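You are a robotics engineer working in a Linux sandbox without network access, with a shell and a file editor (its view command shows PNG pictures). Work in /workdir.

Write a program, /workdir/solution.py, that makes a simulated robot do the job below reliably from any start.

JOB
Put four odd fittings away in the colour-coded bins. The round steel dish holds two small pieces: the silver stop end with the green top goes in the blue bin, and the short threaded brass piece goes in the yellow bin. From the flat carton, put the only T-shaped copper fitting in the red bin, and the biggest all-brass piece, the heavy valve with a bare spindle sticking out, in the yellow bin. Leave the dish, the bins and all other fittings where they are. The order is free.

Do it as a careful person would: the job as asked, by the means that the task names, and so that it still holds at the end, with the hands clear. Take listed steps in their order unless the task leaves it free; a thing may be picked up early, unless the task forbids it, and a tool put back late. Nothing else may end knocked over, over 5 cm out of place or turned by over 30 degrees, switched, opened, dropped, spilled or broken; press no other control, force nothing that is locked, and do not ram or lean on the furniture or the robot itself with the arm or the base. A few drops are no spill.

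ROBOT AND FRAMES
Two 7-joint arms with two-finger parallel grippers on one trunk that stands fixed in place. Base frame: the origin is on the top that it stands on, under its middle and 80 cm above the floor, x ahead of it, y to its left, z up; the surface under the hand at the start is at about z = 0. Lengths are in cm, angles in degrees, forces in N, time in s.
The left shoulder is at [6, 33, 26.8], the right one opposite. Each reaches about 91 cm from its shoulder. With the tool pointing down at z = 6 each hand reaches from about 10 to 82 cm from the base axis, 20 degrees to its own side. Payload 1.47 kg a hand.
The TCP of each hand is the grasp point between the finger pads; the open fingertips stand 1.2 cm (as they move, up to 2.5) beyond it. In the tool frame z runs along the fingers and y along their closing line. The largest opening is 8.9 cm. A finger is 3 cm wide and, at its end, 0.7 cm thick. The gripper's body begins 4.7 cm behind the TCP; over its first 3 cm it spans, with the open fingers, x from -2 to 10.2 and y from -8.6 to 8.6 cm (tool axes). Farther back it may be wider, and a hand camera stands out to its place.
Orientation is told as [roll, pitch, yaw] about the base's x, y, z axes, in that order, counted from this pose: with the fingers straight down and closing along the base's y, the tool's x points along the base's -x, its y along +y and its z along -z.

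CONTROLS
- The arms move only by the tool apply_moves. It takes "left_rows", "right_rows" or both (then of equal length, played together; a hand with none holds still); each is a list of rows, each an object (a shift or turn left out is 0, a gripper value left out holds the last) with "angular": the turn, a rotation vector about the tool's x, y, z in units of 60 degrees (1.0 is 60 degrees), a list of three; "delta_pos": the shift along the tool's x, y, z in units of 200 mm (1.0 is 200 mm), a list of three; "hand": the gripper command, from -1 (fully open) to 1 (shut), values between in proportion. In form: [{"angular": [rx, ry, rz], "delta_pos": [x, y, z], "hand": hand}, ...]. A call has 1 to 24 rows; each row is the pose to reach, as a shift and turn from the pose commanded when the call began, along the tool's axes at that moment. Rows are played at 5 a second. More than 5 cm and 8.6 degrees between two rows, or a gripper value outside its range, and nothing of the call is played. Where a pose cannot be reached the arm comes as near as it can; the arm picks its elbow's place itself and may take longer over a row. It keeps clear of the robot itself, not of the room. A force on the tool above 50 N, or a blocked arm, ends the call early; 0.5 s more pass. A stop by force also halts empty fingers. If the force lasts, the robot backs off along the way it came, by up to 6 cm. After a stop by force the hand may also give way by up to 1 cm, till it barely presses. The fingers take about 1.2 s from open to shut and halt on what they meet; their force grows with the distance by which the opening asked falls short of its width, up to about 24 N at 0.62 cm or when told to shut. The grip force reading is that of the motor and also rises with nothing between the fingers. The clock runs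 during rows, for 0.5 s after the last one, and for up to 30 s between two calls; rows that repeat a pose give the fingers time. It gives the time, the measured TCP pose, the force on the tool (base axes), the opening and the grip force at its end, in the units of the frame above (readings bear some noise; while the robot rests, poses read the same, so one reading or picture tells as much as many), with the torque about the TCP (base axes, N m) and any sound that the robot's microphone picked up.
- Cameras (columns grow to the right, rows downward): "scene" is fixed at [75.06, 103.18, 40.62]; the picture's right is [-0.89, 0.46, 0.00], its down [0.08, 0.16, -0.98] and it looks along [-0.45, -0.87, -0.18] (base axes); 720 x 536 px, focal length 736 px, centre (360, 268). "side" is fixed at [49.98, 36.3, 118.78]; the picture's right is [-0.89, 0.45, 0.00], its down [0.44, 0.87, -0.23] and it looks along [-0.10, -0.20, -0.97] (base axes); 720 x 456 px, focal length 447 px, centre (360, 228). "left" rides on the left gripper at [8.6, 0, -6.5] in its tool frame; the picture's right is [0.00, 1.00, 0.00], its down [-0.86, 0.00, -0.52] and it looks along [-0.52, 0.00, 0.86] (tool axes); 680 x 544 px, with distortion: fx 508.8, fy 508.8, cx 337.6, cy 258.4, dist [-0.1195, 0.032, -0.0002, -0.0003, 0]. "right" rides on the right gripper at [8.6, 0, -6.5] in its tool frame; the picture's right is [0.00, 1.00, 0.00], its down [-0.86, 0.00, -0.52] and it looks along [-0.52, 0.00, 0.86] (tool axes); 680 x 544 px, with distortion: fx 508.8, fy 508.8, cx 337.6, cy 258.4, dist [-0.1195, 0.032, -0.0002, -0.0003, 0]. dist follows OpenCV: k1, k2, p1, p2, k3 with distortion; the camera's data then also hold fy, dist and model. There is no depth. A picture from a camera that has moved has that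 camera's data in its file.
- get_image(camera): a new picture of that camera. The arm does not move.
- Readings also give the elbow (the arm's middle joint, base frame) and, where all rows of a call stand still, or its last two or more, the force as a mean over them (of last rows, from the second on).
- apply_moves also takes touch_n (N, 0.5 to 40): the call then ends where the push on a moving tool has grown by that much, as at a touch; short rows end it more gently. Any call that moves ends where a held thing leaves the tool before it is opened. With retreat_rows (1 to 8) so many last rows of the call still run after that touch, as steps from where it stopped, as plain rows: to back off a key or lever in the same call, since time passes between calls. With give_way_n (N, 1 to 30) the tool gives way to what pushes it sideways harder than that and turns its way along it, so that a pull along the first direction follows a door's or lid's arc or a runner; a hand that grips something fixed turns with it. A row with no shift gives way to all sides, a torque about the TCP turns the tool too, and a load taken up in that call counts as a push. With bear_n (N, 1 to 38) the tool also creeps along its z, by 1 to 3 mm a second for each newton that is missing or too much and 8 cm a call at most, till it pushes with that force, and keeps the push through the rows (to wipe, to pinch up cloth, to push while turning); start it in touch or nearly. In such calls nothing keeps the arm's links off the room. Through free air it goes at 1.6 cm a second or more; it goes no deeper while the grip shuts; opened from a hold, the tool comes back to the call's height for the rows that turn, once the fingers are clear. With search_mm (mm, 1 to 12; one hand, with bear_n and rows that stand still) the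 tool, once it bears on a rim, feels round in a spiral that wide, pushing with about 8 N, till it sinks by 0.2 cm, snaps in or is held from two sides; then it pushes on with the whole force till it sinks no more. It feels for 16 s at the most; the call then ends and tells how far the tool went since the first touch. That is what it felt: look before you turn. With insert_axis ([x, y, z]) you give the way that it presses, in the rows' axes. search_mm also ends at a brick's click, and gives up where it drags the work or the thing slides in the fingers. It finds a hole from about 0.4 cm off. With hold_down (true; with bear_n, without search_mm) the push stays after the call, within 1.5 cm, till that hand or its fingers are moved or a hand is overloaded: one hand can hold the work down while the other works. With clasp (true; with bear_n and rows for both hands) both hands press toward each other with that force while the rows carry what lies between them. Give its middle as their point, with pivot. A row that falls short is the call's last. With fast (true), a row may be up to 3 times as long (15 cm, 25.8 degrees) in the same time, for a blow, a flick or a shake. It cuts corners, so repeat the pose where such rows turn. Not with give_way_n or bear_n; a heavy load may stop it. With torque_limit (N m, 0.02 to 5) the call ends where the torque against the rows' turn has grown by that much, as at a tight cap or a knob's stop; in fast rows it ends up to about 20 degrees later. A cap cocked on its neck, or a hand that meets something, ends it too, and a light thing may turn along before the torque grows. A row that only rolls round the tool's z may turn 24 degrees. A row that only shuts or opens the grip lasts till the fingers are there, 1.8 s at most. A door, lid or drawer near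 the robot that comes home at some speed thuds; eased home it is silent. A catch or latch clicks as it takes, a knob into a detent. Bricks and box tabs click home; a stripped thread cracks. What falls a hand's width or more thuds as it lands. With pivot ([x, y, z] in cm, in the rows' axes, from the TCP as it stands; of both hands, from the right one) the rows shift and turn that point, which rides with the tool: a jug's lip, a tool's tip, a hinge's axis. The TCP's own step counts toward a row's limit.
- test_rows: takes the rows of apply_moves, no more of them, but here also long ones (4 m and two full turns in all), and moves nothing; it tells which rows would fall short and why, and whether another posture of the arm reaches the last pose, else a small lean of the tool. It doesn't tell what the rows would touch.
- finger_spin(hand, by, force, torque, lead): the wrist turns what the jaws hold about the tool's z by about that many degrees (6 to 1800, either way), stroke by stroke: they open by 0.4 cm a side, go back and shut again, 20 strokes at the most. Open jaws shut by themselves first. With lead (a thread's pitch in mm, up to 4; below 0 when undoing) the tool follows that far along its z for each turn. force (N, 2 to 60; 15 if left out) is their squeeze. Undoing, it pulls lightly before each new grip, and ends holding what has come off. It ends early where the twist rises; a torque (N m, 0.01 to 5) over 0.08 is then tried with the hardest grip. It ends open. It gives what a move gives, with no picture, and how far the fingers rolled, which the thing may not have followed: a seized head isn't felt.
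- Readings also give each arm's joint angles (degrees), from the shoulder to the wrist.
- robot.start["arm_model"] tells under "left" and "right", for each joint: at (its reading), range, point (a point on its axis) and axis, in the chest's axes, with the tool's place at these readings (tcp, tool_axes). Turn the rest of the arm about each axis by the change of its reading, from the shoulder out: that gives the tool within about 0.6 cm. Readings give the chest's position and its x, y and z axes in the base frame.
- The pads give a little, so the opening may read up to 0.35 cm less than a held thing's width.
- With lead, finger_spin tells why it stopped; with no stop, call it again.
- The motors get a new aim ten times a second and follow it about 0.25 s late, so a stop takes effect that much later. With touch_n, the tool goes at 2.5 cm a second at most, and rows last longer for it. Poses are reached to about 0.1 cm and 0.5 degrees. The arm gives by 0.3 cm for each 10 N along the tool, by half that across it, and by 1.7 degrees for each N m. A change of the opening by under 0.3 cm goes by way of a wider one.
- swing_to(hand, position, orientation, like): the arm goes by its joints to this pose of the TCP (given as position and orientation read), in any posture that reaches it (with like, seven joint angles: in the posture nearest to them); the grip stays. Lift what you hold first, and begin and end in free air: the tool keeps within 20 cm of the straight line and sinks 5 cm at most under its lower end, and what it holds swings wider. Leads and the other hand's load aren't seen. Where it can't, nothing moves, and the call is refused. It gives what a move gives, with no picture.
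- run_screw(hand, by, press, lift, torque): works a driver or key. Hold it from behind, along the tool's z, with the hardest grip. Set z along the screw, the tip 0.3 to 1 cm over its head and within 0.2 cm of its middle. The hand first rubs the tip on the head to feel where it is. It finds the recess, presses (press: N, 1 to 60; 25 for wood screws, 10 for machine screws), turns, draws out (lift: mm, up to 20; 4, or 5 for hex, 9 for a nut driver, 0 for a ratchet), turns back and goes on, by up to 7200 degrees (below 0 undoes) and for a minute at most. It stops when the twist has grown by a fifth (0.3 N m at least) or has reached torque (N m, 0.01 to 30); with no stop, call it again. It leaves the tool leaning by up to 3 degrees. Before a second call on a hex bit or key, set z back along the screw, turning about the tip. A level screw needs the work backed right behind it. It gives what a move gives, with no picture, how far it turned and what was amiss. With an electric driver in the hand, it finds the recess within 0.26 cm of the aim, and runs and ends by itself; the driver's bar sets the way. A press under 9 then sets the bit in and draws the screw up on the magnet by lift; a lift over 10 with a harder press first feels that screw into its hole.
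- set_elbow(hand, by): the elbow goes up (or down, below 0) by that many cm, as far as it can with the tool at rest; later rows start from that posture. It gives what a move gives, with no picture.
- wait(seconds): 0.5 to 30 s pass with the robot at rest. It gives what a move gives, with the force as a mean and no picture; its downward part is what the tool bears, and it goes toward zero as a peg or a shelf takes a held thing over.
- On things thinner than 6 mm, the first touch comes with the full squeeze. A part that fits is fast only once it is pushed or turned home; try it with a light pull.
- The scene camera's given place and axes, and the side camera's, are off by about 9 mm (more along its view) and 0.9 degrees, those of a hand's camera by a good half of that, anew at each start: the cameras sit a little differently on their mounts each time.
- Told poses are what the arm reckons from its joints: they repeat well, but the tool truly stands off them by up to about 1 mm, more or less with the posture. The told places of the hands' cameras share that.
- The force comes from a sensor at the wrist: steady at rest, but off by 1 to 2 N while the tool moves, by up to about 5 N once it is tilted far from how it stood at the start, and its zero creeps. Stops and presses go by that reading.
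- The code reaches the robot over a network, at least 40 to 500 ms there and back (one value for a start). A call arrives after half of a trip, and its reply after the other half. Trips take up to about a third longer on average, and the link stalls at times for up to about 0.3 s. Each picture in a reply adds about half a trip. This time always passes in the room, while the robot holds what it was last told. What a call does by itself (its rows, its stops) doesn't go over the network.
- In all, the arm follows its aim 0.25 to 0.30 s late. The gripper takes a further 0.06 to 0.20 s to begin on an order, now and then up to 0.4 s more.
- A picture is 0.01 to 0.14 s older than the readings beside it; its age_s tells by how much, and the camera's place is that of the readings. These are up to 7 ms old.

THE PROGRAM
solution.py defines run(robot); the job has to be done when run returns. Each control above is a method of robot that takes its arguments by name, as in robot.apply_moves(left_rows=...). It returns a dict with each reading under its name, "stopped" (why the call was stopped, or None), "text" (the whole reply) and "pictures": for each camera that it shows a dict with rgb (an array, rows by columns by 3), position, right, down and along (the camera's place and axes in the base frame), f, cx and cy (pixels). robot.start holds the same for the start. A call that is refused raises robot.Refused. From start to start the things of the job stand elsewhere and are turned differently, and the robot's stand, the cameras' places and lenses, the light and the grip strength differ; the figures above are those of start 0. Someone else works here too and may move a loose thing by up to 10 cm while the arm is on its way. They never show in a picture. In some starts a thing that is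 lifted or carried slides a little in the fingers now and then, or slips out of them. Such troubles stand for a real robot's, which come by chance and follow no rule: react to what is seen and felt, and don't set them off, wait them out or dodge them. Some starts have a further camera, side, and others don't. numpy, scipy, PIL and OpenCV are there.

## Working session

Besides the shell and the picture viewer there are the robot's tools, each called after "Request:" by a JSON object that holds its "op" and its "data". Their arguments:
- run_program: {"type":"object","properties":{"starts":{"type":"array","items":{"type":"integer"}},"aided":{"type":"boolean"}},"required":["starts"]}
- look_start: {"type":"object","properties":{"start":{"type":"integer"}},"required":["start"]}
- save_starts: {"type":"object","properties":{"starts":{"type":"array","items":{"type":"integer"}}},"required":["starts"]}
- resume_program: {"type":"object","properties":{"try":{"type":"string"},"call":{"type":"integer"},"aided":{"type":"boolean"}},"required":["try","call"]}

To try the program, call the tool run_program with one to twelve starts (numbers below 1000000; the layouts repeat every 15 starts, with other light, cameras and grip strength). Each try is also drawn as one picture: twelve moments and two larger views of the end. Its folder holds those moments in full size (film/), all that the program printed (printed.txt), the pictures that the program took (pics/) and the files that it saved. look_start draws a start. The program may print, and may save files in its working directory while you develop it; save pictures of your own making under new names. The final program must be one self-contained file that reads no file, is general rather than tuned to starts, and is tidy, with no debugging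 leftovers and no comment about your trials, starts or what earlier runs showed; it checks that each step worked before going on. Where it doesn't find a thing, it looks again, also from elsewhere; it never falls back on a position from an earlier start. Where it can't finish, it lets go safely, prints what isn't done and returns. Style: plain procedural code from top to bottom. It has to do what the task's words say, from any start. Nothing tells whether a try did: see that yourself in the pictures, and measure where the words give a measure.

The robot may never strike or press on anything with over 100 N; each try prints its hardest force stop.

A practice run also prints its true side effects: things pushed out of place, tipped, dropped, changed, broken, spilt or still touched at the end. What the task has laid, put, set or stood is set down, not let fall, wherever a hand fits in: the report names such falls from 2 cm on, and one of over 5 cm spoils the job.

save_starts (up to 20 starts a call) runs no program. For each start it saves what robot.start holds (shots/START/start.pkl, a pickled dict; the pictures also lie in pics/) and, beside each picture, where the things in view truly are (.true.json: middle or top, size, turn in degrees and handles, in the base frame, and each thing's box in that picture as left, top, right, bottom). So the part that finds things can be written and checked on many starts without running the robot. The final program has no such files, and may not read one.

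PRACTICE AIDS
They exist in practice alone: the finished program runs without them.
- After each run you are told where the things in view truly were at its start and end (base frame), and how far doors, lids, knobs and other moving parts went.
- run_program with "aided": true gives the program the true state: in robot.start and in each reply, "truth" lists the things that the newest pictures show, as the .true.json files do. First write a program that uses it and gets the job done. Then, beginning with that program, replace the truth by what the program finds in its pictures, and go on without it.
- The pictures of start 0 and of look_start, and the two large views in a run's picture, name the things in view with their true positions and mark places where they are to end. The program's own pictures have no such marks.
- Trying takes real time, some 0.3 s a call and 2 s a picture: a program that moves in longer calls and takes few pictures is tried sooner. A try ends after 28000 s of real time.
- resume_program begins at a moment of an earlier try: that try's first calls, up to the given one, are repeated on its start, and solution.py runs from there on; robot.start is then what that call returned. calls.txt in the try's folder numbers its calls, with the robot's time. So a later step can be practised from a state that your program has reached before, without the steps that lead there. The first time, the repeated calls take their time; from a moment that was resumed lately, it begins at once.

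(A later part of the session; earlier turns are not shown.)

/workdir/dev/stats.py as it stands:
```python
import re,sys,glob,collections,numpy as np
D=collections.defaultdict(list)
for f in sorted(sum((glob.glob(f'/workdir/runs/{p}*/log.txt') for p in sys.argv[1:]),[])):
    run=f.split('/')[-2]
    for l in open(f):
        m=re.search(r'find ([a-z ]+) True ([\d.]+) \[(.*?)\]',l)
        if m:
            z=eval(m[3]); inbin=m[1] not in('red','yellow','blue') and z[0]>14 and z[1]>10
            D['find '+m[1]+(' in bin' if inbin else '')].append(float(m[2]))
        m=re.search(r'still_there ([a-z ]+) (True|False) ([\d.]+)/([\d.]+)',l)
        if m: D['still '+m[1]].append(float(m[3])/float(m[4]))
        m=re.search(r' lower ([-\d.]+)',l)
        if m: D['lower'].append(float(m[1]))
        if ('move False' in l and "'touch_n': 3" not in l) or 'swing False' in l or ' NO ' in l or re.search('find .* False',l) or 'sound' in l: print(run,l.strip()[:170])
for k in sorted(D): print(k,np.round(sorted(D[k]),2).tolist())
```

Request:
{"op": "run_program", "data": {"starts": [1001,2012,3023,4034,5045,6056,7067,8078,9089,10090,11111,12122]}}

```text
start 1001: the program ran to its end; ended at 511 s after 220 calls; force stops 0; side effects: none; picture: runs/016_start1001/film.png
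truly, at the start (base frame, cm): press stop end middle [9.5, 16.8, 3.1], turned -90.0 degrees; parts bin middle [43.6, 54.6, 6.3], turned -103.0 degrees; brass nipple middle [9.5, 11.5, 2.5], turned -90.0 degrees; parts bin middle [35.0, 34.5, 6.3], turned -90.0 degrees; copper tee middle [59.6, -14.6, 6.3], turned 84.0 degrees; parts bin middle [35.0, 18.0, 6.3], turned -90.0 degrees; gate valve middle [51.1, -3.0, 6.5], turned 96.0 degrees; pump plunger middle [55.5, 40.0, 15.7], slid to -0.0 (shut 0.0, open 4.0); test clamp middle [56.0, 23.0, 22.5], slid to 0.01 (shut 0.0, open 4.3); large compression nut middle [48.7, -4.9, 6.7], turned 96.0 degrees; union nut middle [53.7, -4.3, 7.2], turned to -2.5 degrees (shut 0.0, open 360.0); large press adaptor middle [44.5, -4.8, 6.3], turned 4.0 degrees; valve spindle middle [50.6, 1.2, 5.4], turned to 0.0 degrees (shut 0.0, open 1440.0); medium compression nut middle [44.7, -7.2, 6.3], turned 4.0 degrees; gauge needle middle [60.7, 31.7, 11.4], turned to -0.0 degrees (shut 0.0, open 275.0); side nut middle [54.9, 0.3, 6.0], turned to -0.0 degrees (shut 0.0, open 360.0)
truly, at the end (base frame, cm): press stop end middle [38.7, 51.4, 2.1], turned 92.0 degrees; parts bin middle [43.6, 54.6, 6.3], turned -103.0 degrees; brass nipple middle [30.9, 38.3, 1.5], turned 0.0 degrees; parts bin middle [35.0, 34.5, 6.3], turned -90.0 degrees; copper tee middle [33.3, 18.9, 2.2], turned 0.0 degrees; parts bin middle [35.0, 18.0, 6.3], turned -90.0 degrees; gate valve middle [33.2, 32.4, 2.4], turned 88.0 degrees; press tee middle [37.5, -31.2, 5.9], turned 106.0 degrees; narrow-branch press tee middle [38.5, -25.0, 5.7], turned 80.0 degrees; press tee middle [28.5, -30.9, 5.9], turned 89.0 degrees; long press adaptor middle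 [34.9, -40.3, 5.7], turned 3.0 degrees; press adaptor middle [37.3, -40.4, 5.7], turned 6.0 degrees; press adaptor middle [32.5, -40.4, 5.7], turned -2.0 degrees; pump plunger middle [55.5, 40.0, 15.7], slid to -0.0 (shut 0.0, open 4.0); press adaptor middle [40.1, -40.7, 5.7], turned 7.0 degrees; small compression nut middle [35.0, -42.9, 5.9], turned 3.0 degrees
truly, parts that move: pump plunger slides from 0 (shut) to 40 (open) mm: -0 at the start, -0 to -0 on the way, -0 at the end; test clamp slides from 0 (shut) to 43 (open) mm: 0.1 at the start, 0.1 to 0.1 on the way, 0.1 at the end; union nut turns from 0 (shut) to 360 (open) degrees: -2.5 at the start, -13.1 to -2.5 on the way, -13.1 at the end; valve spindle turns from 0 (shut) to 1440 (open) degrees: 0 at the start, 0 to 0 on the way, 0 at the end; gauge needle turns from 0 (shut) to 275 (open) degrees: -0 at the start, -0 to -0 on the way, -0 at the end; side nut turns from 0 (shut) to 360 (open) degrees: -0 at the start, -0 to -0 on the way, 0 at the end; bleed tap turns from 0 (shut) to 90 (open) degrees: 0 at the start, 0 to 0 on the way, 0 at the end
The stop end is in the blue bin.
The threaded piece is in the yellow bin.
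The brass valve is in the yellow bin.
The copper tee is in the red bin.

start 2012: the program ran to its end; ended at 455 s after 224 calls; force stops 0; side effects: none; picture: runs/016_start2012/film.png
truly, at the start (base frame, cm): press stop end middle [9.5, 16.8, 3.1], turned -90.0 degrees; parts bin middle [48.4, 52.9, 6.3], turned -96.0 degrees; brass nipple middle [9.5, 11.5, 2.5], turned -90.0 degrees; parts bin middle [35.0, 34.5, 6.3], turned -90.0 degrees; copper tee middle [59.6, -14.6, 6.3], turned 84.0 degrees; parts bin middle [35.0, 18.0, 6.3], turned -90.0 degrees; gate valve middle [51.1, -3.0, 6.5], turned 96.0 degrees; test clamp middle [56.0, 23.0, 22.5], slid to 0.01 (shut 0.0, open 4.3); large compression nut middle [48.7, -4.9, 6.7], turned 96.0 degrees; union nut middle [53.7, -4.3, 7.2], turned to -2.5 degrees (shut 0.0, open 360.0); pump plunger middle [55.5, 40.0, 15.7], slid to -0.0 (shut 0.0, open 4.0); large press adaptor middle [44.5, -4.8, 6.3], turned 4.0 degrees; medium compression nut middle [44.7, -7.2, 6.3], turned 4.0 degrees; valve spindle middle [50.6, 1.2, 5.4], turned to 0.0 degrees (shut 0.0, open 1440.0); copper elbow middle [51.3, -10.3, 6.0], turned -104.0 degrees; side nut middle [54.9, 0.3, 6.0], turned to -0.0 degrees (shut 0.0, open 360.0)
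truly, at the end (base frame, cm): press stop end middle [43.0, 49.7, 2.1], turned 39.0 degrees; parts bin middle [48.4, 52.9, 6.3], turned -96.0 degrees; brass nipple middle [32.0, 38.4, 1.5], turned 0.0 degrees; parts bin middle [35.0, 34.5, 6.3], turned -90.0 degrees; copper tee middle [31.4, 18.4, 2.2], turned 0.0 degrees; parts bin middle [35.0, 18.0, 6.3], turned -90.0 degrees; gate valve middle [34.2, 32.4, 2.4], turned 88.0 degrees; press tee middle [37.5, -31.2, 5.9], turned 106.0 degrees; narrow-branch press tee middle [38.5, -25.0, 5.7], turned 80.0 degrees; press tee middle [28.5, -30.9, 5.9], turned 89.0 degrees; long press adaptor middle [34.9, -40.3, 5.7], turned 3.0 degrees; press adaptor middle [37.3, -40.4, 5.7], turned 6.0 degrees; press adaptor middle [32.5, -40.4, 5.7], turned -2.0 degrees; pump plunger middle [55.5, 40.0, 15.7], slid to -0.0 (shut 0.0, open 4.0); press adaptor middle [40.1, -40.7, 5.7], turned 7.0 degrees; small compression nut middle [35.0, -42.9, 5.9], turned 3.0 degrees
truly, parts that move: test clamp slides from 0 (shut) to 43 (open) mm: 0.1 at the start, 0.1 to 0.1 on the way, 0.1 at the end; union nut turns from 0 (shut) to 360 (open) degrees: -2.5 at the start, -13.2 to -2.5 on the way, -13.2 at the end; pump plunger slides from 0 (shut) to 40 (open) mm: -0 at the start, -0 to -0 on the way, -0 at the end; valve spindle turns from 0 (shut) to 1440 (open) degrees: 0 at the start, 0 to 0 on the way, 0 at the end; side nut turns from 0 (shut) to 360 (open) degrees: -0 at the start, -0 to -0 on the way, 0 at the end; gauge needle turns from 0 (shut) to 275 (open) degrees: -0 at the start, -0 to -0 on the way, -0 at the end; bleed tap turns from 0 (shut) to 90 (open) degrees: 0 at the start, 0 to 0 on the way, 0 at the end
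The stop end is in the blue bin.
The threaded piece is in the yellow bin.
The brass valve is in the yellow bin.
The copper tee is in the red bin.

start 3023: the program ran to its end; ended at 517 s after 222 calls; force stops 0; side effects: none; picture: runs/016_start3023/film.png
truly, at the start (base frame, cm): press stop end middle [9.5, 16.8, 3.1], turned -90.0 degrees; parts bin middle [17.9, 52.1, 6.3], turned 91.0 degrees; brass nipple middle [9.5, 11.5, 2.5], turned -90.0 degrees; parts bin middle [35.0, 34.5, 6.3], turned -90.0 degrees; copper tee middle [59.6, -14.6, 6.3], turned 84.0 degrees; parts bin middle [35.0, 18.0, 6.3], turned -90.0 degrees; gate valve middle [51.1, -3.0, 6.5], turned 96.0 degrees; pump plunger middle [55.5, 40.0, 15.7], slid to -0.0 (shut 0.0, open 4.0); test clamp middle [56.0, 23.0, 22.5], slid to 0.01 (shut 0.0, open 4.3); green-collared reducing tee middle [37.2, -3.4, 5.7], turned 99.0 degrees; gauge needle middle [60.7, 31.8, 11.4], turned to -0.0 degrees (shut 0.0, open 275.0); green-collared press tee middle [29.8, -9.0, 5.7], turned 94.0 degrees; large press adaptor middle [44.5, -4.8, 6.3], turned 4.0 degrees; medium compression nut middle [44.7, -7.2, 6.3], turned 4.0 degrees; bleed tap middle [55.0, 33.0, 5.0], turned to 0.0 degrees (shut 0.0, open 90.0); large compression nut middle [48.7, -4.9, 6.7], turned 96.0 degrees
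truly, at the end (base frame, cm): press stop end middle [22.8, 55.8, 2.1], turned -74.0 degrees; parts bin middle [17.9, 52.1, 6.3], turned 91.0 degrees; brass nipple middle [32.9, 38.4, 1.5], turned 0.0 degrees; parts bin middle [35.0, 34.5, 6.3], turned -90.0 degrees; copper tee middle [34.4, 19.0, 2.2], turned -1.0 degrees; parts bin middle [35.0, 18.0, 6.3], turned -90.0 degrees; gate valve middle [36.3, 32.5, 2.4], turned 88.0 degrees; press tee middle [37.5, -31.2, 5.9], turned 106.0 degrees; narrow-branch press tee middle [38.5, -25.0, 5.7], turned 80.0 degrees; press tee middle [28.5, -30.9, 5.9], turned 89.0 degrees; long press adaptor middle [34.9, -40.3, 5.7], turned 3.0 degrees; press adaptor middle [37.3, -40.4, 5.7], turned 6.0 degrees; press adaptor middle [32.5, -40.4, 5.7], turned -2.0 degrees; pump plunger middle [55.5, 40.0, 15.7], slid to -0.0 (shut 0.0, open 4.0); press adaptor middle [40.1, -40.7, 5.7], turned 7.0 degrees; small compression nut middle [35.1, -42.8, 5.9], turned 3.0 degrees
truly, parts that move: pump plunger slides from 0 (shut) to 40 (open) mm: -0 at the start, -0 to -0 on the way, -0 at the end; test clamp slides from 0 (shut) to 43 (open) mm: 0.1 at the start, 0.1 to 0.1 on the way, 0.1 at the end; gauge needle turns from 0 (shut) to 275 (open) degrees: -0 at the start, -0 to -0 on the way, -0 at the end; bleed tap turns from 0 (shut) to 90 (open) degrees: 0 at the start, 0 to 0 on the way, 0 at the end; union nut turns from 0 (shut) to 360 (open) degrees: -2.5 at the start, -13 to -2.5 on the way, -13 at the end; side nut turns from 0 (shut) to 360 (open) degrees: -0 at the start, -0 to -0 on the way, 0 at the end; valve spindle turns from 0 (shut) to 1440 (open) degrees: 0 at the start, 0 to 0 on the way, 0 at the end
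The stop end is in the blue bin.
The threaded piece is in the yellow bin.
The brass valve is in the yellow bin.
The copper tee is in the red bin.

start 4034: the program ran to its end; ended at 513 s after 234 calls; force stops 0; side effects: none; picture: runs/016_start4034/film.png
truly, at the start (base frame, cm): press stop end middle [9.5, 16.8, 3.1], turned -90.0 degrees; parts bin middle [41.7, 51.7, 6.3], turned 94.0 degrees; brass nipple middle [9.5, 11.5, 2.5], turned -90.0 degrees; parts bin middle [35.0, 34.5, 6.3], turned -90.0 degrees; copper tee middle [59.6, -14.6, 6.3], turned 84.0 degrees; parts bin middle [35.0, 18.0, 6.3], turned -90.0 degrees; gate valve middle [51.1, -3.0, 6.5], turned 96.0 degrees; green-collared reducing tee middle [37.2, -3.4, 5.7], turned 99.0 degrees; test clamp middle [56.0, 23.0, 22.5], slid to 0.01 (shut 0.0, open 4.3); green-collared press tee middle [29.8, -9.0, 5.7], turned 94.0 degrees; large press adaptor middle [44.5, -4.8, 6.3], turned 4.0 degrees; medium compression nut middle [44.7, -7.2, 6.3], turned 4.0 degrees; large compression nut middle [48.7, -4.9, 6.7], turned 96.0 degrees; valve spindle middle [50.6, 1.2, 5.4], turned to 0.0 degrees (shut 0.0, open 1440.0); press adaptor elbow middle [27.4, -17.2, 5.9], turned 32.0 degrees; union nut middle [53.7, -4.3, 7.2], turned to -2.5 degrees (shut 0.0, open 360.0)
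truly, at the end (base frame, cm): press stop end middle [46.6, 55.4, 2.1], turned -56.0 degrees; parts bin middle [41.7, 51.7, 6.3], turned 94.0 degrees; brass nipple middle [30.9, 30.0, 1.5], turned 0.0 degrees; parts bin middle [35.0, 34.5, 6.3], turned -90.0 degrees; copper tee middle [33.1, 18.8, 2.2], turned 12.0 degrees; parts bin middle [35.0, 18.0, 6.3], turned -90.0 degrees; gate valve middle [32.8, 36.8, 2.4], turned -93.0 degrees; press tee middle [37.5, -31.2, 5.9], turned 106.0 degrees; narrow-branch press tee middle [38.5, -25.0, 5.7], turned 80.0 degrees; press tee middle [28.5, -30.9, 5.9], turned 89.0 degrees; long press adaptor middle [34.9, -40.3, 5.7], turned 3.0 degrees; press adaptor middle [37.3, -40.4, 5.7], turned 6.0 degrees; press adaptor middle [32.5, -40.4, 5.7], turned -2.0 degrees; pump plunger middle [55.5, 40.0, 15.7], slid to -0.0 (shut 0.0, open 4.0); press adaptor middle [40.1, -40.7, 5.7], turned 7.0 degrees; small compression nut middle [35.0, -42.9, 5.9], turned 3.0 degrees
truly, parts that move: test clamp slides from 0 (shut) to 43 (open) mm: 0.1 at the start, 0.1 to 0.1 on the way, 0.1 at the end; valve spindle turns from 0 (shut) to 1440 (open) degrees: 0 at the start, 0 to 0 on the way, 0 at the end; union nut turns from 0 (shut) to 360 (open) degrees: -2.5 at the start, -13.1 to -2.5 on the way, -13.1 at the end; pump plunger slides from 0 (shut) to 40 (open) mm: -0 at the start, -0 to -0 on the way, -0 at the end; gauge needle turns from 0 (shut) to 275 (open) degrees: -0 at the start, -0 to -0 on the way, -0 at the end; bleed tap turns from 0 (shut) to 90 (open) degrees: 0 at the start, 0 to 0 on the way, 0 at the end; side nut turns from 0 (shut) to 360 (open) degrees: -0 at the start, -0 to -0 on the way, 0 at the end
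The blue bin does not show where it was; looking again.
The stop end is in the blue bin.
The threaded piece is in the yellow bin.
The brass valve is in the yellow bin.
The copper tee is in the red bin.

start 5045: the program ran to its end; ended at 559 s after 234 calls; force stops 0; side effects: none; picture: runs/016_start5045/film.png
truly, at the start (base frame, cm): press stop end middle [9.5, 16.8, 3.1], turned -90.0 degrees; parts bin middle [45.5, 53.8, 6.3], turned 81.0 degrees; brass nipple middle [9.5, 11.5, 2.5], turned -90.0 degrees; parts bin middle [35.0, 34.5, 6.3], turned -90.0 degrees; copper tee middle [59.6, -14.6, 6.3], turned 84.0 degrees; parts bin middle [35.0, 18.0, 6.3], turned -90.0 degrees; gate valve middle [51.1, -3.0, 6.5], turned 96.0 degrees; test clamp middle [56.0, 23.0, 22.5], slid to 0.01 (shut 0.0, open 4.3); pump plunger middle [55.5, 40.0, 15.7], slid to -0.0 (shut 0.0, open 4.0); large press adaptor middle [44.5, -4.8, 6.3], turned 4.0 degrees; green-collared reducing tee middle [37.2, -3.4, 5.7], turned 99.0 degrees; medium compression nut middle [44.7, -7.2, 6.3], turned 4.0 degrees; large compression nut middle [48.7, -4.9, 6.7], turned 96.0 degrees; gauge needle middle [60.7, 31.7, 11.4], turned to -0.0 degrees (shut 0.0, open 275.0); short copper coupler middle [43.5, 21.0, 2.3], turned -90.0 degrees; union nut middle [53.7, -4.3, 7.2], turned to -2.5 degrees (shut 0.0, open 360.0)
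truly, at the end (base frame, cm): press stop end middle [51.1, 56.6, 2.1], turned -84.0 degrees; parts bin middle [45.5, 53.8, 6.3], turned 81.0 degrees; brass nipple middle [30.9, 30.3, 1.5], turned 0.0 degrees; parts bin middle [35.0, 34.5, 6.3], turned -90.0 degrees; copper tee middle [32.0, 18.7, 2.2], turned 13.0 degrees; parts bin middle [35.0, 18.0, 6.3], turned -90.0 degrees; gate valve middle [33.9, 36.9, 2.4], turned -91.0 degrees; press tee middle [37.5, -31.2, 5.9], turned 106.0 degrees; narrow-branch press tee middle [38.5, -25.0, 5.7], turned 80.0 degrees; press tee middle [28.5, -30.9, 5.9], turned 89.0 degrees; long press adaptor middle [34.9, -40.3, 5.7], turned 3.0 degrees; press adaptor middle [37.3, -40.4, 5.7], turned 6.0 degrees; press adaptor middle [32.5, -40.4, 5.7], turned -2.0 degrees; pump plunger middle [55.5, 40.0, 15.7], slid to -0.0 (shut 0.0, open 4.0); press adaptor middle [40.1, -40.7, 5.7], turned 7.0 degrees; small compression nut middle [35.0, -42.9, 5.9], turned 3.0 degrees
truly, parts that move: test clamp slides from 0 (shut) to 43 (open) mm: 0.1 at the start, 0.1 to 0.1 on the way, 0.1 at the end; pump plunger slides from 0 (shut) to 40 (open) mm: -0 at the start, -0 to -0 on the way, -0 at the end; gauge needle turns from 0 (shut) to 275 (open) degrees: -0 at the start, -0 to -0 on the way, -0 at the end; union nut turns from 0 (shut) to 360 (open) degrees: -2.5 at the start, -13.2 to -2.5 on the way, -13.2 at the end; bleed tap turns from 0 (shut) to 90 (open) degrees: 0 at the start, 0 to 0 on the way, 0 at the end; side nut turns from 0 (shut) to 360 (open) degrees: -0 at the start, -0 to -0 on the way, 0 at the end; valve spindle turns from 0 (shut) to 1440 (open) degrees: 0 at the start, 0 to 0 on the way, 0 at the end
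The blue bin does not show where it was; looking again.
The stop end is in the blue bin.
The threaded piece is in the yellow bin.
The brass valve is in the yellow bin.
The copper tee is in the red bin.

start 6056: the program ran to its end; ended at 554 s after 233 calls; force stops 0; side effects: none; picture: runs/016_start6056/film.png
truly, at the start (base frame, cm): press stop end middle [9.5, 16.8, 3.1], turned -90.0 degrees; parts bin middle [43.6, 54.6, 6.3], turned -103.0 degrees; brass nipple middle [9.5, 11.5, 2.5], turned -90.0 degrees; parts bin middle [35.0, 34.5, 6.3], turned -90.0 degrees; copper tee middle [59.6, -14.6, 6.3], turned 84.0 degrees; parts bin middle [35.0, 18.0, 6.3], turned -90.0 degrees; gate valve middle [51.1, -3.0, 6.5], turned 96.0 degrees; test clamp middle [56.0, 23.0, 22.5], slid to 0.01 (shut 0.0, open 4.3); large press adaptor middle [44.5, -4.8, 6.3], turned 4.0 degrees; green-collared reducing tee middle [37.2, -3.4, 5.7], turned 99.0 degrees; pump plunger middle [55.5, 40.0, 15.7], slid to -0.0 (shut 0.0, open 4.0); medium compression nut middle [44.7, -7.2, 6.3], turned 4.0 degrees; large compression nut middle [48.7, -4.9, 6.7], turned 96.0 degrees; union nut middle [53.7, -4.3, 7.2], turned to -2.5 degrees (shut 0.0, open 360.0); valve spindle middle [50.6, 1.2, 5.4], turned to 0.0 degrees (shut 0.0, open 1440.0); green-collared press tee middle [29.8, -9.0, 5.7], turned 94.0 degrees
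truly, at the end (base frame, cm): press stop end middle [37.9, 51.8, 2.1], turned 122.0 degrees; parts bin middle [43.6, 54.6, 6.3], turned -103.0 degrees; brass nipple middle [31.9, 38.7, 1.5], turned 0.0 degrees; parts bin middle [35.0, 34.5, 6.3], turned -90.0 degrees; copper tee middle [33.2, 19.1, 2.2], turned -1.0 degrees; parts bin middle [35.0, 18.0, 6.3], turned -90.0 degrees; gate valve middle [34.3, 32.3, 2.4], turned 88.0 degrees; press tee middle [37.5, -31.2, 5.9], turned 106.0 degrees; narrow-branch press tee middle [38.5, -25.0, 5.7], turned 80.0 degrees; press tee middle [28.5, -30.9, 5.9], turned 89.0 degrees; long press adaptor middle [34.9, -40.3, 5.7], turned 3.0 degrees; press adaptor middle [37.3, -40.4, 5.7], turned 6.0 degrees; press adaptor middle [32.5, -40.4, 5.7], turned -2.0 degrees; pump plunger middle [55.5, 40.0, 15.7], slid to -0.0 (shut 0.0, open 4.0); press adaptor middle [40.1, -40.7, 5.7], turned 7.0 degrees; small compression nut middle [35.0, -42.9, 5.9], turned 3.0 degrees
truly, parts that move: test clamp slides from 0 (shut) to 43 (open) mm: 0.1 at the start, 0.1 to 0.1 on the way, 0.1 at the end; pump plunger slides from 0 (shut) to 40 (open) mm: -0 at the start, -0 to -0 on the way, -0 at the end; union nut turns from 0 (shut) to 360 (open) degrees: -2.5 at the start, -13.3 to -2.5 on the way, -13.3 at the end; valve spindle turns from 0 (shut) to 1440 (open) degrees: 0 at the start, 0 to 0 on the way, 0 at the end; gauge needle turns from 0 (shut) to 275 (open) degrees: -0 at the start, -0 to -0 on the way, -0 at the end; bleed tap turns from 0 (shut) to 90 (open) degrees: 0 at the start, 0 to 0 on the way, 0 at the end; side nut turns from 0 (shut) to 360 (open) degrees: -0 at the start, -0 to -0 on the way, 0 at the end
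The stop end is in the blue bin.
The yellow bin does not show where it was; looking again.
The threaded piece is in the yellow bin.
The brass valve is in the yellow bin.
The copper tee is in the red bin.

start 7067: the program ran to its end; ended at 520 s after 220 calls; force stops 0; side effects: none; picture: runs/016_start7067/film.png
truly, at the start (base frame, cm): press stop end middle [9.5, 16.8, 3.1], turned -90.0 degrees; parts bin middle [48.4, 52.9, 6.3], turned -96.0 degrees; brass nipple middle [9.5, 11.5, 2.5], turned -90.0 degrees; parts bin middle [35.0, 34.5, 6.3], turned -90.0 degrees; copper tee middle [59.6, -14.6, 6.3], turned 84.0 degrees; parts bin middle [35.0, 18.0, 6.3], turned -90.0 degrees; gate valve middle [51.1, -3.0, 6.5], turned 96.0 degrees; pump plunger middle [55.5, 40.0, 15.7], slid to -0.0 (shut 0.0, open 4.0); test clamp middle [56.0, 23.0, 22.5], slid to 0.01 (shut 0.0, open 4.3); gauge needle middle [60.7, 31.7, 11.4], turned to -0.0 degrees (shut 0.0, open 275.0); large press adaptor middle [44.5, -4.8, 6.3], turned 4.0 degrees; green-collared reducing tee middle [37.2, -3.4, 5.7], turned 99.0 degrees; medium compression nut middle [44.7, -7.2, 6.3], turned 4.0 degrees; large compression nut middle [48.7, -4.9, 6.7], turned 96.0 degrees; small green press elbow middle [48.4, 53.8, 1.6], turned -96.0 degrees; bleed tap middle [55.0, 33.0, 5.0], turned to 0.0 degrees (shut 0.0, open 90.0)
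truly, at the end (base frame, cm): press stop end middle [43.1, 49.3, 2.1], turned 99.0 degrees; parts bin middle [48.4, 52.9, 6.3], turned -96.0 degrees; brass nipple middle [32.1, 38.8, 1.5], turned 0.0 degrees; parts bin middle [35.0, 34.5, 6.3], turned -90.0 degrees; copper tee middle [34.5, 18.9, 2.2], turned 0.0 degrees; parts bin middle [35.0, 18.0, 6.3], turned -90.0 degrees; gate valve middle [34.3, 32.5, 2.4], turned 88.0 degrees; press tee middle [37.5, -31.2, 5.9], turned 106.0 degrees; narrow-branch press tee middle [38.5, -25.0, 5.7], turned 80.0 degrees; press tee middle [28.5, -30.9, 5.9], turned 89.0 degrees; long press adaptor middle [34.9, -40.3, 5.7], turned 3.0 degrees; press adaptor middle [37.3, -40.4, 5.7], turned 6.0 degrees; press adaptor middle [32.5, -40.4, 5.7], turned -2.0 degrees; pump plunger middle [55.5, 40.0, 15.7], slid to -0.0 (shut 0.0, open 4.0); press adaptor middle [40.1, -40.7, 5.7], turned 7.0 degrees; small compression nut middle [35.0, -42.9, 5.9], turned 3.0 degrees
truly, parts that move: pump plunger slides from 0 (shut) to 40 (open) mm: -0 at the start, -0 to -0 on the way, -0 at the end; test clamp slides from 0 (shut) to 43 (open) mm: 0.1 at the start, 0.1 to 0.1 on the way, 0.1 at the end; gauge needle turns from 0 (shut) to 275 (open) degrees: -0 at the start, -0 to -0 on the way, -0 at the end; bleed tap turns from 0 (shut) to 90 (open) degrees: 0 at the start, 0 to 0 on the way, 0 at the end; union nut turns from 0 (shut) to 360 (open) degrees: -2.5 at the start, -13.1 to -2.5 on the way, -13.1 at the end; valve spindle turns from 0 (shut) to 1440 (open) degrees: 0 at the start, 0 to 0 on the way, 0 at the end; side nut turns from 0 (shut) to 360 (open) degrees: -0 at the start, -0 to -0 on the way, 0 at the end
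The stop end is in the blue bin.
The threaded piece is in the yellow bin.
The brass valve is in the yellow bin.
The copper tee is in the red bin.

start 8078: the program ran to its end; ended at 459 s after 220 calls; force stops 0; side effects: none; picture: runs/016_start8078/film.png
truly, at the start (base frame, cm): press stop end middle [9.5, 16.8, 3.1], turned -90.0 degrees; parts bin middle [17.9, 52.1, 6.3], turned 91.0 degrees; brass nipple middle [9.5, 11.5, 2.5], turned -90.0 degrees; parts bin middle [35.0, 34.5, 6.3], turned -90.0 degrees; copper tee middle [59.6, -14.6, 6.3], turned 84.0 degrees; parts bin middle [35.0, 18.0, 6.3], turned -90.0 degrees; gate valve middle [51.1, -3.0, 6.5], turned 96.0 degrees; test clamp middle [56.0, 23.0, 22.5], slid to 0.01 (shut 0.0, open 4.3); green-collared reducing tee middle [37.2, -3.4, 5.7], turned 99.0 degrees; green-collared press tee middle [29.8, -9.0, 5.7], turned 94.0 degrees; large press adaptor middle [44.5, -4.8, 6.3], turned 4.0 degrees; pump plunger middle [55.5, 40.0, 15.7], slid to -0.0 (shut 0.0, open 4.0); medium compression nut middle [44.7, -7.2, 6.3], turned 4.0 degrees; large compression nut middle [48.7, -4.9, 6.7], turned 96.0 degrees; valve spindle middle [50.6, 1.2, 5.4], turned to 0.0 degrees (shut 0.0, open 1440.0); short copper coupler middle [36.5, 15.5, 2.3], turned -90.0 degrees
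truly, at the end (base frame, cm): press stop end middle [22.9, 55.9, 2.1], turned -74.0 degrees; parts bin middle [17.9, 52.1, 6.3], turned 91.0 degrees; brass nipple middle [32.5, 38.3, 1.5], turned 0.0 degrees; parts bin middle [35.0, 34.5, 6.3], turned -90.0 degrees; copper tee middle [33.0, 20.5, 2.2], turned 90.0 degrees; parts bin middle [35.0, 18.0, 6.3], turned -90.0 degrees; gate valve middle [35.1, 32.7, 2.4], turned 90.0 degrees; press tee middle [37.5, -31.2, 5.9], turned 106.0 degrees; narrow-branch press tee middle [38.5, -25.0, 5.7], turned 80.0 degrees; press tee middle [28.5, -30.9, 5.9], turned 89.0 degrees; long press adaptor middle [34.9, -40.3, 5.7], turned 3.0 degrees; press adaptor middle [37.3, -40.4, 5.7], turned 6.0 degrees; press adaptor middle [32.5, -40.4, 5.7], turned -2.0 degrees; pump plunger middle [55.5, 40.0, 15.7], slid to -0.0 (shut 0.0, open 4.0); press adaptor middle [40.1, -40.7, 5.7], turned 7.0 degrees; small compression nut middle [35.0, -42.9, 5.9], turned 3.0 degrees
truly, parts that move: test clamp slides from 0 (shut) to 43 (open) mm: 0.1 at the start, 0.1 to 0.1 on the way, 0.1 at the end; pump plunger slides from 0 (shut) to 40 (open) mm: -0 at the start, -0 to -0 on the way, -0 at the end; valve spindle turns from 0 (shut) to 1440 (open) degrees: 0 at the start, 0 to 0 on the way, 0 at the end; gauge needle turns from 0 (shut) to 275 (open) degrees: -0 at the start, -0 to -0 on the way, -0 at the end; union nut turns from 0 (shut) to 360 (open) degrees: -2.5 at the start, -3.4 to -2.5 on the way, -3.3 at the end; bleed tap turns from 0 (shut) to 90 (open) degrees: 0 at the start, 0 to 0 on the way, 0 at the end; side nut turns from 0 (shut) to 360 (open) degrees: -0 at the start, -0 to -0 on the way, 0 at the end
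The stop end is in the blue bin.
The threaded piece is in the yellow bin.
The brass valve is in the yellow bin.
The copper tee is in the red bin.

start 9089: the program ran to its end; ended at 487 s after 233 calls; force stops 0; side effects: none; picture: runs/016_start9089/film.png
truly, at the start (base frame, cm): press stop end middle [9.5, 16.8, 3.1], turned -90.0 degrees; parts bin middle [41.7, 51.7, 6.3], turned 94.0 degrees; brass nipple middle [9.5, 11.5, 2.5], turned -90.0 degrees; parts bin middle [35.0, 34.5, 6.3], turned -90.0 degrees; copper tee middle [59.6, -14.6, 6.3], turned 84.0 degrees; parts bin middle [35.0, 18.0, 6.3], turned -90.0 degrees; gate valve middle [51.1, -3.0, 6.5], turned 96.0 degrees; test clamp middle [56.0, 23.0, 22.5], slid to 0.01 (shut 0.0, open 4.3); large compression nut middle [48.7, -4.9, 6.7], turned 96.0 degrees; union nut middle [53.7, -4.3, 7.2], turned to -2.5 degrees (shut 0.0, open 360.0); large press adaptor middle [44.5, -4.8, 6.3], turned 4.0 degrees; valve spindle middle [50.6, 1.2, 5.4], turned to 0.0 degrees (shut 0.0, open 1440.0); medium compression nut middle [44.7, -7.2, 6.3], turned 4.0 degrees; side nut middle [54.9, 0.3, 6.0], turned to -0.0 degrees (shut 0.0, open 360.0); compression elbow middle [56.8, 0.2, 5.7], turned -158.0 degrees; green-collared reducing tee middle [37.2, -3.4, 5.7], turned 99.0 degrees
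truly, at the end (base frame, cm): press stop end middle [46.6, 55.8, 2.1], turned -56.0 degrees; parts bin middle [41.7, 51.7, 6.3], turned 94.0 degrees; brass nipple middle [31.3, 30.3, 1.5], turned 0.0 degrees; parts bin middle [35.0, 34.5, 6.3], turned -90.0 degrees; copper tee middle [35.0, 20.4, 2.2], turned 90.0 degrees; parts bin middle [35.0, 18.0, 6.3], turned -90.0 degrees; gate valve middle [33.8, 36.8, 2.4], turned -94.0 degrees; press tee middle [37.5, -31.2, 5.9], turned 106.0 degrees; narrow-branch press tee middle [38.5, -25.0, 5.7], turned 80.0 degrees; press tee middle [28.5, -30.9, 5.9], turned 89.0 degrees; long press adaptor middle [34.9, -40.3, 5.7], turned 3.0 degrees; press adaptor middle [37.3, -40.4, 5.7], turned 6.0 degrees; press adaptor middle [32.5, -40.4, 5.7], turned -2.0 degrees; press adaptor middle [40.1, -40.7, 5.7], turned 7.0 degrees; pump plunger middle [55.5, 40.0, 15.7], slid to -0.0 (shut 0.0, open 4.0); small compression nut middle [35.0, -42.9, 5.9], turned 3.0 degrees
truly, parts that move: test clamp slides from 0 (shut) to 43 (open) mm: 0.1 at the start, 0.1 to 0.1 on the way, 0.1 at the end; union nut turns from 0 (shut) to 360 (open) degrees: -2.5 at the start, -13.1 to -2.5 on the way, -13.1 at the end; valve spindle turns from 0 (shut) to 1440 (open) degrees: 0 at the start, 0 to 0 on the way, 0 at the end; side nut turns from 0 (shut) to 360 (open) degrees: -0 at the start, -0 to -0 on the way, 0 at the end; pump plunger slides from 0 (shut) to 40 (open) mm: -0 at the start, -0 to -0 on the way, -0 at the end; gauge needle turns from 0 (shut) to 275 (open) degrees: -0 at the start, -0 to -0 on the way, -0 at the end; bleed tap turns from 0 (shut) to 90 (open) degrees: 0 at the start, 0 to 0 on the way, 0 at the end
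The blue bin does not show where it was; looking again.
The stop end is in the blue bin.
The threaded piece is in the yellow bin.
The brass valve is in the yellow bin.
The copper tee is in the red bin.

start 10090: the program ran to its end; ended at 494 s after 243 calls; force stops 0; side effects: none; picture: runs/016_start10090/film.png
truly, at the start (base frame, cm): press stop end middle [9.5, 16.8, 3.1], turned -90.0 degrees; parts bin middle [38.4, 57.2, 6.3], turned 93.0 degrees; brass nipple middle [9.5, 11.5, 2.5], turned -90.0 degrees; parts bin middle [35.0, 34.5, 6.3], turned -90.0 degrees; copper tee middle [59.6, -14.6, 6.3], turned 84.0 degrees; parts bin middle [35.0, 18.0, 6.3], turned -90.0 degrees; gate valve middle [51.1, -3.0, 6.5], turned 96.0 degrees; test clamp middle [56.0, 23.0, 22.5], slid to 0.01 (shut 0.0, open 4.3); pump plunger middle [55.5, 40.0, 15.7], slid to -0.0 (shut 0.0, open 4.0); green-collared reducing tee middle [37.2, -3.4, 5.7], turned 99.0 degrees; green-collared press tee middle [29.8, -9.0, 5.7], turned 94.0 degrees; large press adaptor middle [44.5, -4.8, 6.3], turned 4.0 degrees; medium compression nut middle [44.7, -7.2, 6.3], turned 4.0 degrees; large compression nut middle [48.7, -4.9, 6.7], turned 96.0 degrees; valve spindle middle [50.6, 1.2, 5.4], turned to 0.0 degrees (shut 0.0, open 1440.0); short copper coupler middle [36.5, 15.5, 2.3], turned -90.0 degrees
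truly, at the end (base frame, cm): press stop end middle [43.2, 61.1, 2.1], turned -43.0 degrees; parts bin middle [38.4, 57.2, 6.3], turned 93.0 degrees; brass nipple middle [30.9, 30.2, 1.5], turned 0.0 degrees; parts bin middle [35.0, 34.5, 6.3], turned -90.0 degrees; copper tee middle [32.0, 20.7, 2.2], turned 90.0 degrees; parts bin middle [35.0, 18.0, 6.3], turned -90.0 degrees; gate valve middle [32.9, 36.9, 2.4], turned -89.0 degrees; press tee middle [37.5, -31.2, 5.9], turned 106.0 degrees; narrow-branch press tee middle [38.5, -25.0, 5.7], turned 80.0 degrees; press tee middle [28.5, -30.9, 5.9], turned 89.0 degrees; long press adaptor middle [34.9, -40.3, 5.7], turned 3.0 degrees; press adaptor middle [37.3, -40.4, 5.7], turned 6.0 degrees; pump plunger middle [55.5, 40.0, 15.7], slid to -0.0 (shut 0.0, open 4.0); press adaptor middle [32.5, -40.4, 5.7], turned -2.0 degrees; press adaptor middle [40.1, -40.7, 5.7], turned 7.0 degrees; small compression nut middle [35.1, -42.8, 5.9], turned 3.0 degrees
truly, parts that move: test clamp slides from 0 (shut) to 43 (open) mm: 0.1 at the start, 0.1 to 0.1 on the way, 0.1 at the end; pump plunger slides from 0 (shut) to 40 (open) mm: -0 at the start, -0 to -0 on the way, -0 at the end; valve spindle turns from 0 (shut) to 1440 (open) degrees: 0 at the start, 0 to 0 on the way, 0 at the end; union nut turns from 0 (shut) to 360 (open) degrees: -2.5 at the start, -17.1 to -2.5 on the way, -13.4 at the end; gauge needle turns from 0 (shut) to 275 (open) degrees: -0 at the start, -0 to -0 on the way, -0 at the end; bleed tap turns from 0 (shut) to 90 (open) degrees: 0 at the start, 0 to 0 on the way, 0 at the end; side nut turns from 0 (shut) to 360 (open) degrees: -0 at the start, -0 to -0 on the way, 0 at the end
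The blue bin does not show where it was; looking again.
The stop end is in the blue bin.
The threaded piece is in the yellow bin.
The yellow bin does not show where it was; looking again.
The brass valve is in the yellow bin.
The copper tee is in the red bin.

start 11111: the program ran to its end; ended at 495 s after 220 calls; force stops 0; side effects: none; picture: runs/016_start11111/film.png
truly, at the start (base frame, cm): press stop end middle [9.5, 16.8, 3.1], turned -90.0 degrees; parts bin middle [43.6, 54.6, 6.3], turned -103.0 degrees; brass nipple middle [9.5, 11.5, 2.5], turned -90.0 degrees; parts bin middle [35.0, 34.5, 6.3], turned -90.0 degrees; copper tee middle [59.6, -14.6, 6.3], turned 84.0 degrees; parts bin middle [35.0, 18.0, 6.3], turned -90.0 degrees; gate valve middle [51.1, -3.0, 6.5], turned 96.0 degrees; pump plunger middle [55.5, 40.0, 15.7], slid to -0.0 (shut 0.0, open 4.0); test clamp middle [56.0, 23.0, 22.5], slid to 0.01 (shut 0.0, open 4.3); large press adaptor middle [44.5, -4.8, 6.3], turned 4.0 degrees; green-collared reducing tee middle [37.2, -3.4, 5.7], turned 99.0 degrees; medium compression nut middle [44.7, -7.2, 6.3], turned 4.0 degrees; large compression nut middle [48.7, -4.9, 6.7], turned 96.0 degrees; union nut middle [53.7, -4.3, 7.2], turned to -2.5 degrees (shut 0.0, open 360.0); valve spindle middle [50.6, 1.2, 5.4], turned to 0.0 degrees (shut 0.0, open 1440.0); green-collared press tee middle [29.8, -9.0, 5.7], turned 94.0 degrees
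truly, at the end (base frame, cm): press stop end middle [39.8, 51.1, 2.1], turned 91.0 degrees; parts bin middle [43.6, 54.6, 6.3], turned -103.0 degrees; brass nipple middle [32.2, 38.6, 1.5], turned 1.0 degrees; parts bin middle [35.0, 34.5, 6.3], turned -90.0 degrees; copper tee middle [32.2, 19.2, 2.2], turned 0.0 degrees; parts bin middle [35.0, 18.0, 6.3], turned -90.0 degrees; gate valve middle [34.2, 32.5, 2.4], turned 88.0 degrees; press tee middle [37.5, -31.2, 5.9], turned 106.0 degrees; narrow-branch press tee middle [38.5, -25.0, 5.7], turned 80.0 degrees; press tee middle [28.5, -30.9, 5.9], turned 89.0 degrees; long press adaptor middle [34.9, -40.3, 5.7], turned 3.0 degrees; press adaptor middle [37.3, -40.4, 5.7], turned 6.0 degrees; press adaptor middle [32.5, -40.4, 5.7], turned -2.0 degrees; pump plunger middle [55.5, 40.0, 15.7], slid to -0.0 (shut 0.0, open 4.0); press adaptor middle [40.1, -40.7, 5.7], turned 7.0 degrees; small compression nut middle [35.0, -42.9, 5.9], turned 3.0 degrees
truly, parts that move: pump plunger slides from 0 (shut) to 40 (open) mm: -0 at the start, -0 to -0 on the way, -0 at the end; test clamp slides from 0 (shut) to 43 (open) mm: 0.1 at the start, 0.1 to 0.1 on the way, 0.1 at the end; union nut turns from 0 (shut) to 360 (open) degrees: -2.5 at the start, -13.1 to -2.5 on the way, -13.1 at the end; valve spindle turns from 0 (shut) to 1440 (open) degrees: 0 at the start, 0 to 0 on the way, 0 at the end; gauge needle turns from 0 (shut) to 275 (open) degrees: -0 at the start, -0 to -0 on the way, -0 at the end; bleed tap turns from 0 (shut) to 90 (open) degrees: 0 at the start, 0 to 0 on the way, 0 at the end; side nut turns from 0 (shut) to 360 (open) degrees: -0 at the start, -0 to -0 on the way, 0 at the end
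The stop end is in the blue bin.
The threaded piece is in the yellow bin.
The brass valve is in the yellow bin.
The copper tee is in the red bin.

start 12122: the program ran to its end; ended at 501 s after 219 calls; force stops 0; side effects: none; picture: runs/016_start12122/film.png
truly, at the start (base frame, cm): press stop end middle [9.5, 16.8, 3.1], turned -90.0 degrees; parts bin middle [48.4, 52.9, 6.3], turned -96.0 degrees; brass nipple middle [9.5, 11.5, 2.5], turned -90.0 degrees; parts bin middle [35.0, 34.5, 6.3], turned -90.0 degrees; copper tee middle [59.6, -14.6, 6.3], turned 84.0 degrees; parts bin middle [35.0, 18.0, 6.3], turned -90.0 degrees; gate valve middle [51.1, -3.0, 6.5], turned 96.0 degrees; test clamp middle [56.0, 23.0, 22.5], slid to 0.01 (shut 0.0, open 4.3); pump plunger middle [55.5, 40.0, 15.7], slid to -0.0 (shut 0.0, open 4.0); gauge needle middle [60.7, 31.8, 11.4], turned to -0.0 degrees (shut 0.0, open 275.0); bleed tap middle [55.0, 33.0, 5.0], turned to 0.0 degrees (shut 0.0, open 90.0); green-collared reducing tee middle [37.2, -3.4, 5.7], turned 99.0 degrees; short copper coupler middle [43.5, 21.0, 2.3], turned -90.0 degrees; green-collared press tee middle [29.8, -9.0, 5.7], turned 94.0 degrees; large press adaptor middle [44.5, -4.8, 6.3], turned 4.0 degrees; short copper coupler middle [36.5, 15.5, 2.3], turned -90.0 degrees
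truly, at the end (base frame, cm): press stop end middle [46.0, 49.2, 2.1], turned 98.0 degrees; parts bin middle [48.4, 52.9, 6.3], turned -96.0 degrees; brass nipple middle [32.0, 38.9, 1.5], turned -90.0 degrees; parts bin middle [35.0, 34.5, 6.3], turned -90.0 degrees; copper tee middle [33.1, 18.8, 2.2], turned 12.0 degrees; parts bin middle [35.0, 18.0, 6.3], turned -90.0 degrees; gate valve middle [35.4, 32.4, 2.4], turned 87.0 degrees; press tee middle [37.5, -31.2, 5.9], turned 106.0 degrees; narrow-branch press tee middle [38.5, -25.0, 5.7], turned 80.0 degrees; press tee middle [28.5, -30.9, 5.9], turned 89.0 degrees; long press adaptor middle [34.9, -40.3, 5.7], turned 3.0 degrees; press adaptor middle [37.3, -40.4, 5.7], turned 6.0 degrees; press adaptor middle [32.5, -40.4, 5.7], turned -2.0 degrees; pump plunger middle [55.5, 40.0, 15.7], slid to -0.0 (shut 0.0, open 4.0); press adaptor middle [40.1, -40.7, 5.7], turned 7.0 degrees; small compression nut middle [35.1, -42.8, 5.9], turned 3.0 degrees
truly, parts that move: test clamp slides from 0 (shut) to 43 (open) mm: 0.1 at the start, 0.1 to 0.1 on the way, 0.1 at the end; pump plunger slides from 0 (shut) to 40 (open) mm: -0 at the start, -0 to -0 on the way, -0 at the end; gauge needle turns from 0 (shut) to 275 (open) degrees: -0 at the start, -0 to -0 on the way, -0 at the end; bleed tap turns from 0 (shut) to 90 (open) degrees: 0 at the start, 0 to 0 on the way, 0 at the end; valve spindle turns from 0 (shut) to 1440 (open) degrees: 0 at the start, 0 to 0 on the way, 0 at the end; union nut turns from 0 (shut) to 360 (open) degrees: -2.5 at the start, -13.1 to -2.5 on the way, -13.1 at the end; side nut turns from 0 (shut) to 360 (open) degrees: -0 at the start, -0 to -0 on the way, 0 at the end
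The stop end is in the blue bin.
The threaded piece is in the yellow bin.
The brass valve is in the yellow bin.
The copper tee is in the red bin.
```

```bash
cd /workdir; cp solution.py dev/solution_016_dev.py; python dev/stats.py 016
```

```text
016_start12122 242.0 cpu 121 move False {'step': 1, 'touch_n': 5} left [9.5, 10.9, 4.1, -0.1, 20.1, -89.6] w=4.8 gf=0.1 F=[-0.5, -0.9, 1.1] J=[42, -11, 42, 161, 8, 48, 168] stopped in r
016_start2012 310.1 cpu 136 move False {'step': 1, 'touch_n': 5} left [51.1, -4.2, 8.1, 0.2, 20.1, -262.4] w=7.89 gf=0.1 F=[0.5, 0.3, -0.1] J=[44, 26, -8, 113, 35, 32, -74] stopped in 
016_start4034 241.6 cpu 137 move False {'step': 1, 'touch_n': 5} left [10.0, 11.6, 4.2, -0.1, 20.3, -359.8] w=3.69 gf=0.0 F=[0.1, 0.0, 0.7] J=[90, -22, -29, 173, 13, 36, -127] stopped 
016_start6056 260.7 cpu 122 move False {'step': 1, 'touch_n': 5} left [8.8, 11.3, 4.2, 0.1, 19.7, -179.7] w=3.67 gf=0.1 F=[-0.4, 0.1, 1.0] J=[72, -28, 32, 178, -10, 30, 109] stopped in
016_start9089 336.2 cpu 147 move False {'step': 1, 'touch_n': 5} left [51.0, -4.4, 8.4, 0.0, 20.2, -263.7] w=7.39 gf=0.0 F=[0.0, 0.0, 0.2] J=[43, 25, -7, 113, 34, 32, -74] stopped in r
016_start9089 437.6 cpu 168 move False {'step': 1, 'touch_n': 5} right [59.7, -12.8, 7.7, 0.0, 19.9, -96.2] w=4.99 gf=0.0 F=[0.8, 0.7, 0.7] J=[29, 28, -15, 109, 39, 43, -96] stopped in
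find blue [0.39, 0.41, 0.41, 0.42, 0.43, 0.43, 0.45, 0.45, 0.46, 0.46, 0.46, 0.47, 0.47, 0.48, 0.49, 0.5]
find brass valve [0.32, 0.33, 0.33, 0.33, 0.37, 0.38, 0.39, 0.4, 0.4, 0.42, 0.42, 0.43]
find brass valve in bin [0.29, 0.31, 0.31, 0.32, 0.32, 0.32, 0.33, 0.34, 0.34, 0.34, 0.35, 0.37]
find copper tee [0.35, 0.36, 0.38, 0.4, 0.41, 0.42, 0.42, 0.42, 0.43, 0.44, 0.44, 0.44]
find copper tee in bin [0.35, 0.38, 0.4, 0.42, 0.45, 0.45, 0.45, 0.45, 0.46, 0.47, 0.51, 0.52]
find red [0.36, 0.39, 0.4, 0.41, 0.41, 0.42, 0.43, 0.45, 0.46, 0.46, 0.47, 0.48]
find stop end [0.47, 0.49, 0.49, 0.5, 0.51, 0.52, 0.52, 0.52, 0.52, 0.54, 0.54, 0.56]
find stop end in bin [0.33, 0.35, 0.35, 0.36, 0.36, 0.38, 0.39, 0.39, 0.39, 0.4, 0.41, 0.41]
find threaded piece [0.37, 0.39, 0.4, 0.41, 0.41, 0.44, 0.45, 0.45, 0.46, 0.47, 0.49, 0.5]
find threaded piece in bin [0.31, 0.33, 0.33, 0.34, 0.34, 0.34, 0.35, 0.37, 0.37, 0.38, 0.38, 0.4]
find yellow [0.33, 0.35, 0.37, 0.37, 0.39, 0.4, 0.41, 0.41, 0.42, 0.42, 0.42, 0.43, 0.43, 0.45, 0.45, 0.45, 0.46, 0.46, 0.46, 0.47, 0.48, 0.48, 0.49, 0.49, 0.5, 0.5]
lower [-0.3, -0.29, -0.28, -0.27, -0.26, -0.26, -0.26, -0.26, -0.22, -0.19, -0.17, -0.17, -0.15, -0.11, -0.11, -0.1, -0.1, -0.09, -0.07, -0.07, -0.05, -0.04, -0.03, -0.03, -0.03, 0.04, 0.06, 0.07, 0.07, 0.08, 0.08, 0.08, 0.09, 0.09, 0.1, 0.11, 0.12, 0.12, 0.14, 0.16, 0.17, 0.18, 0.2, 0.23, 0.24, 0.25, 0.28, 0.38]
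still blue [0.57, 0.64, 0.64, 0.65, 0.72, 0.78, 0.8, 0.81, 0.81, 0.98, 1.02, 1.05]
still brass valve [0.82, 0.89, 0.91, 0.92, 0.92, 0.93, 0.95, 1.05, 1.09, 1.09, 1.12, 1.12]
still copper tee [0.74, 0.79, 0.8, 0.81, 0.98, 0.98, 1.0, 1.02, 1.09, 1.29, 1.3, 1.3]
still red [0.71, 0.73, 0.73, 0.78, 0.78, 0.85, 0.89, 0.89, 0.92, 0.96, 1.0, 1.1]
still stop end [0.8, 0.81, 0.85, 0.85, 0.85, 0.86, 0.87, 0.88, 0.88, 0.89, 0.9, 0.92]
still threaded piece [0.8, 0.82, 0.85, 0.87, 0.88, 0.89, 0.92, 0.93, 1.0, 1.0, 1.03, 1.12]
still yellow [0.44, 0.62, 0.69, 0.7, 0.71, 0.73, 0.77, 0.79, 0.8, 0.81, 0.81, 0.82, 0.87, 0.89, 0.9, 0.9, 0.91, 0.92, 0.94, 0.95, 0.96, 1.0, 1.02, 1.04]
```

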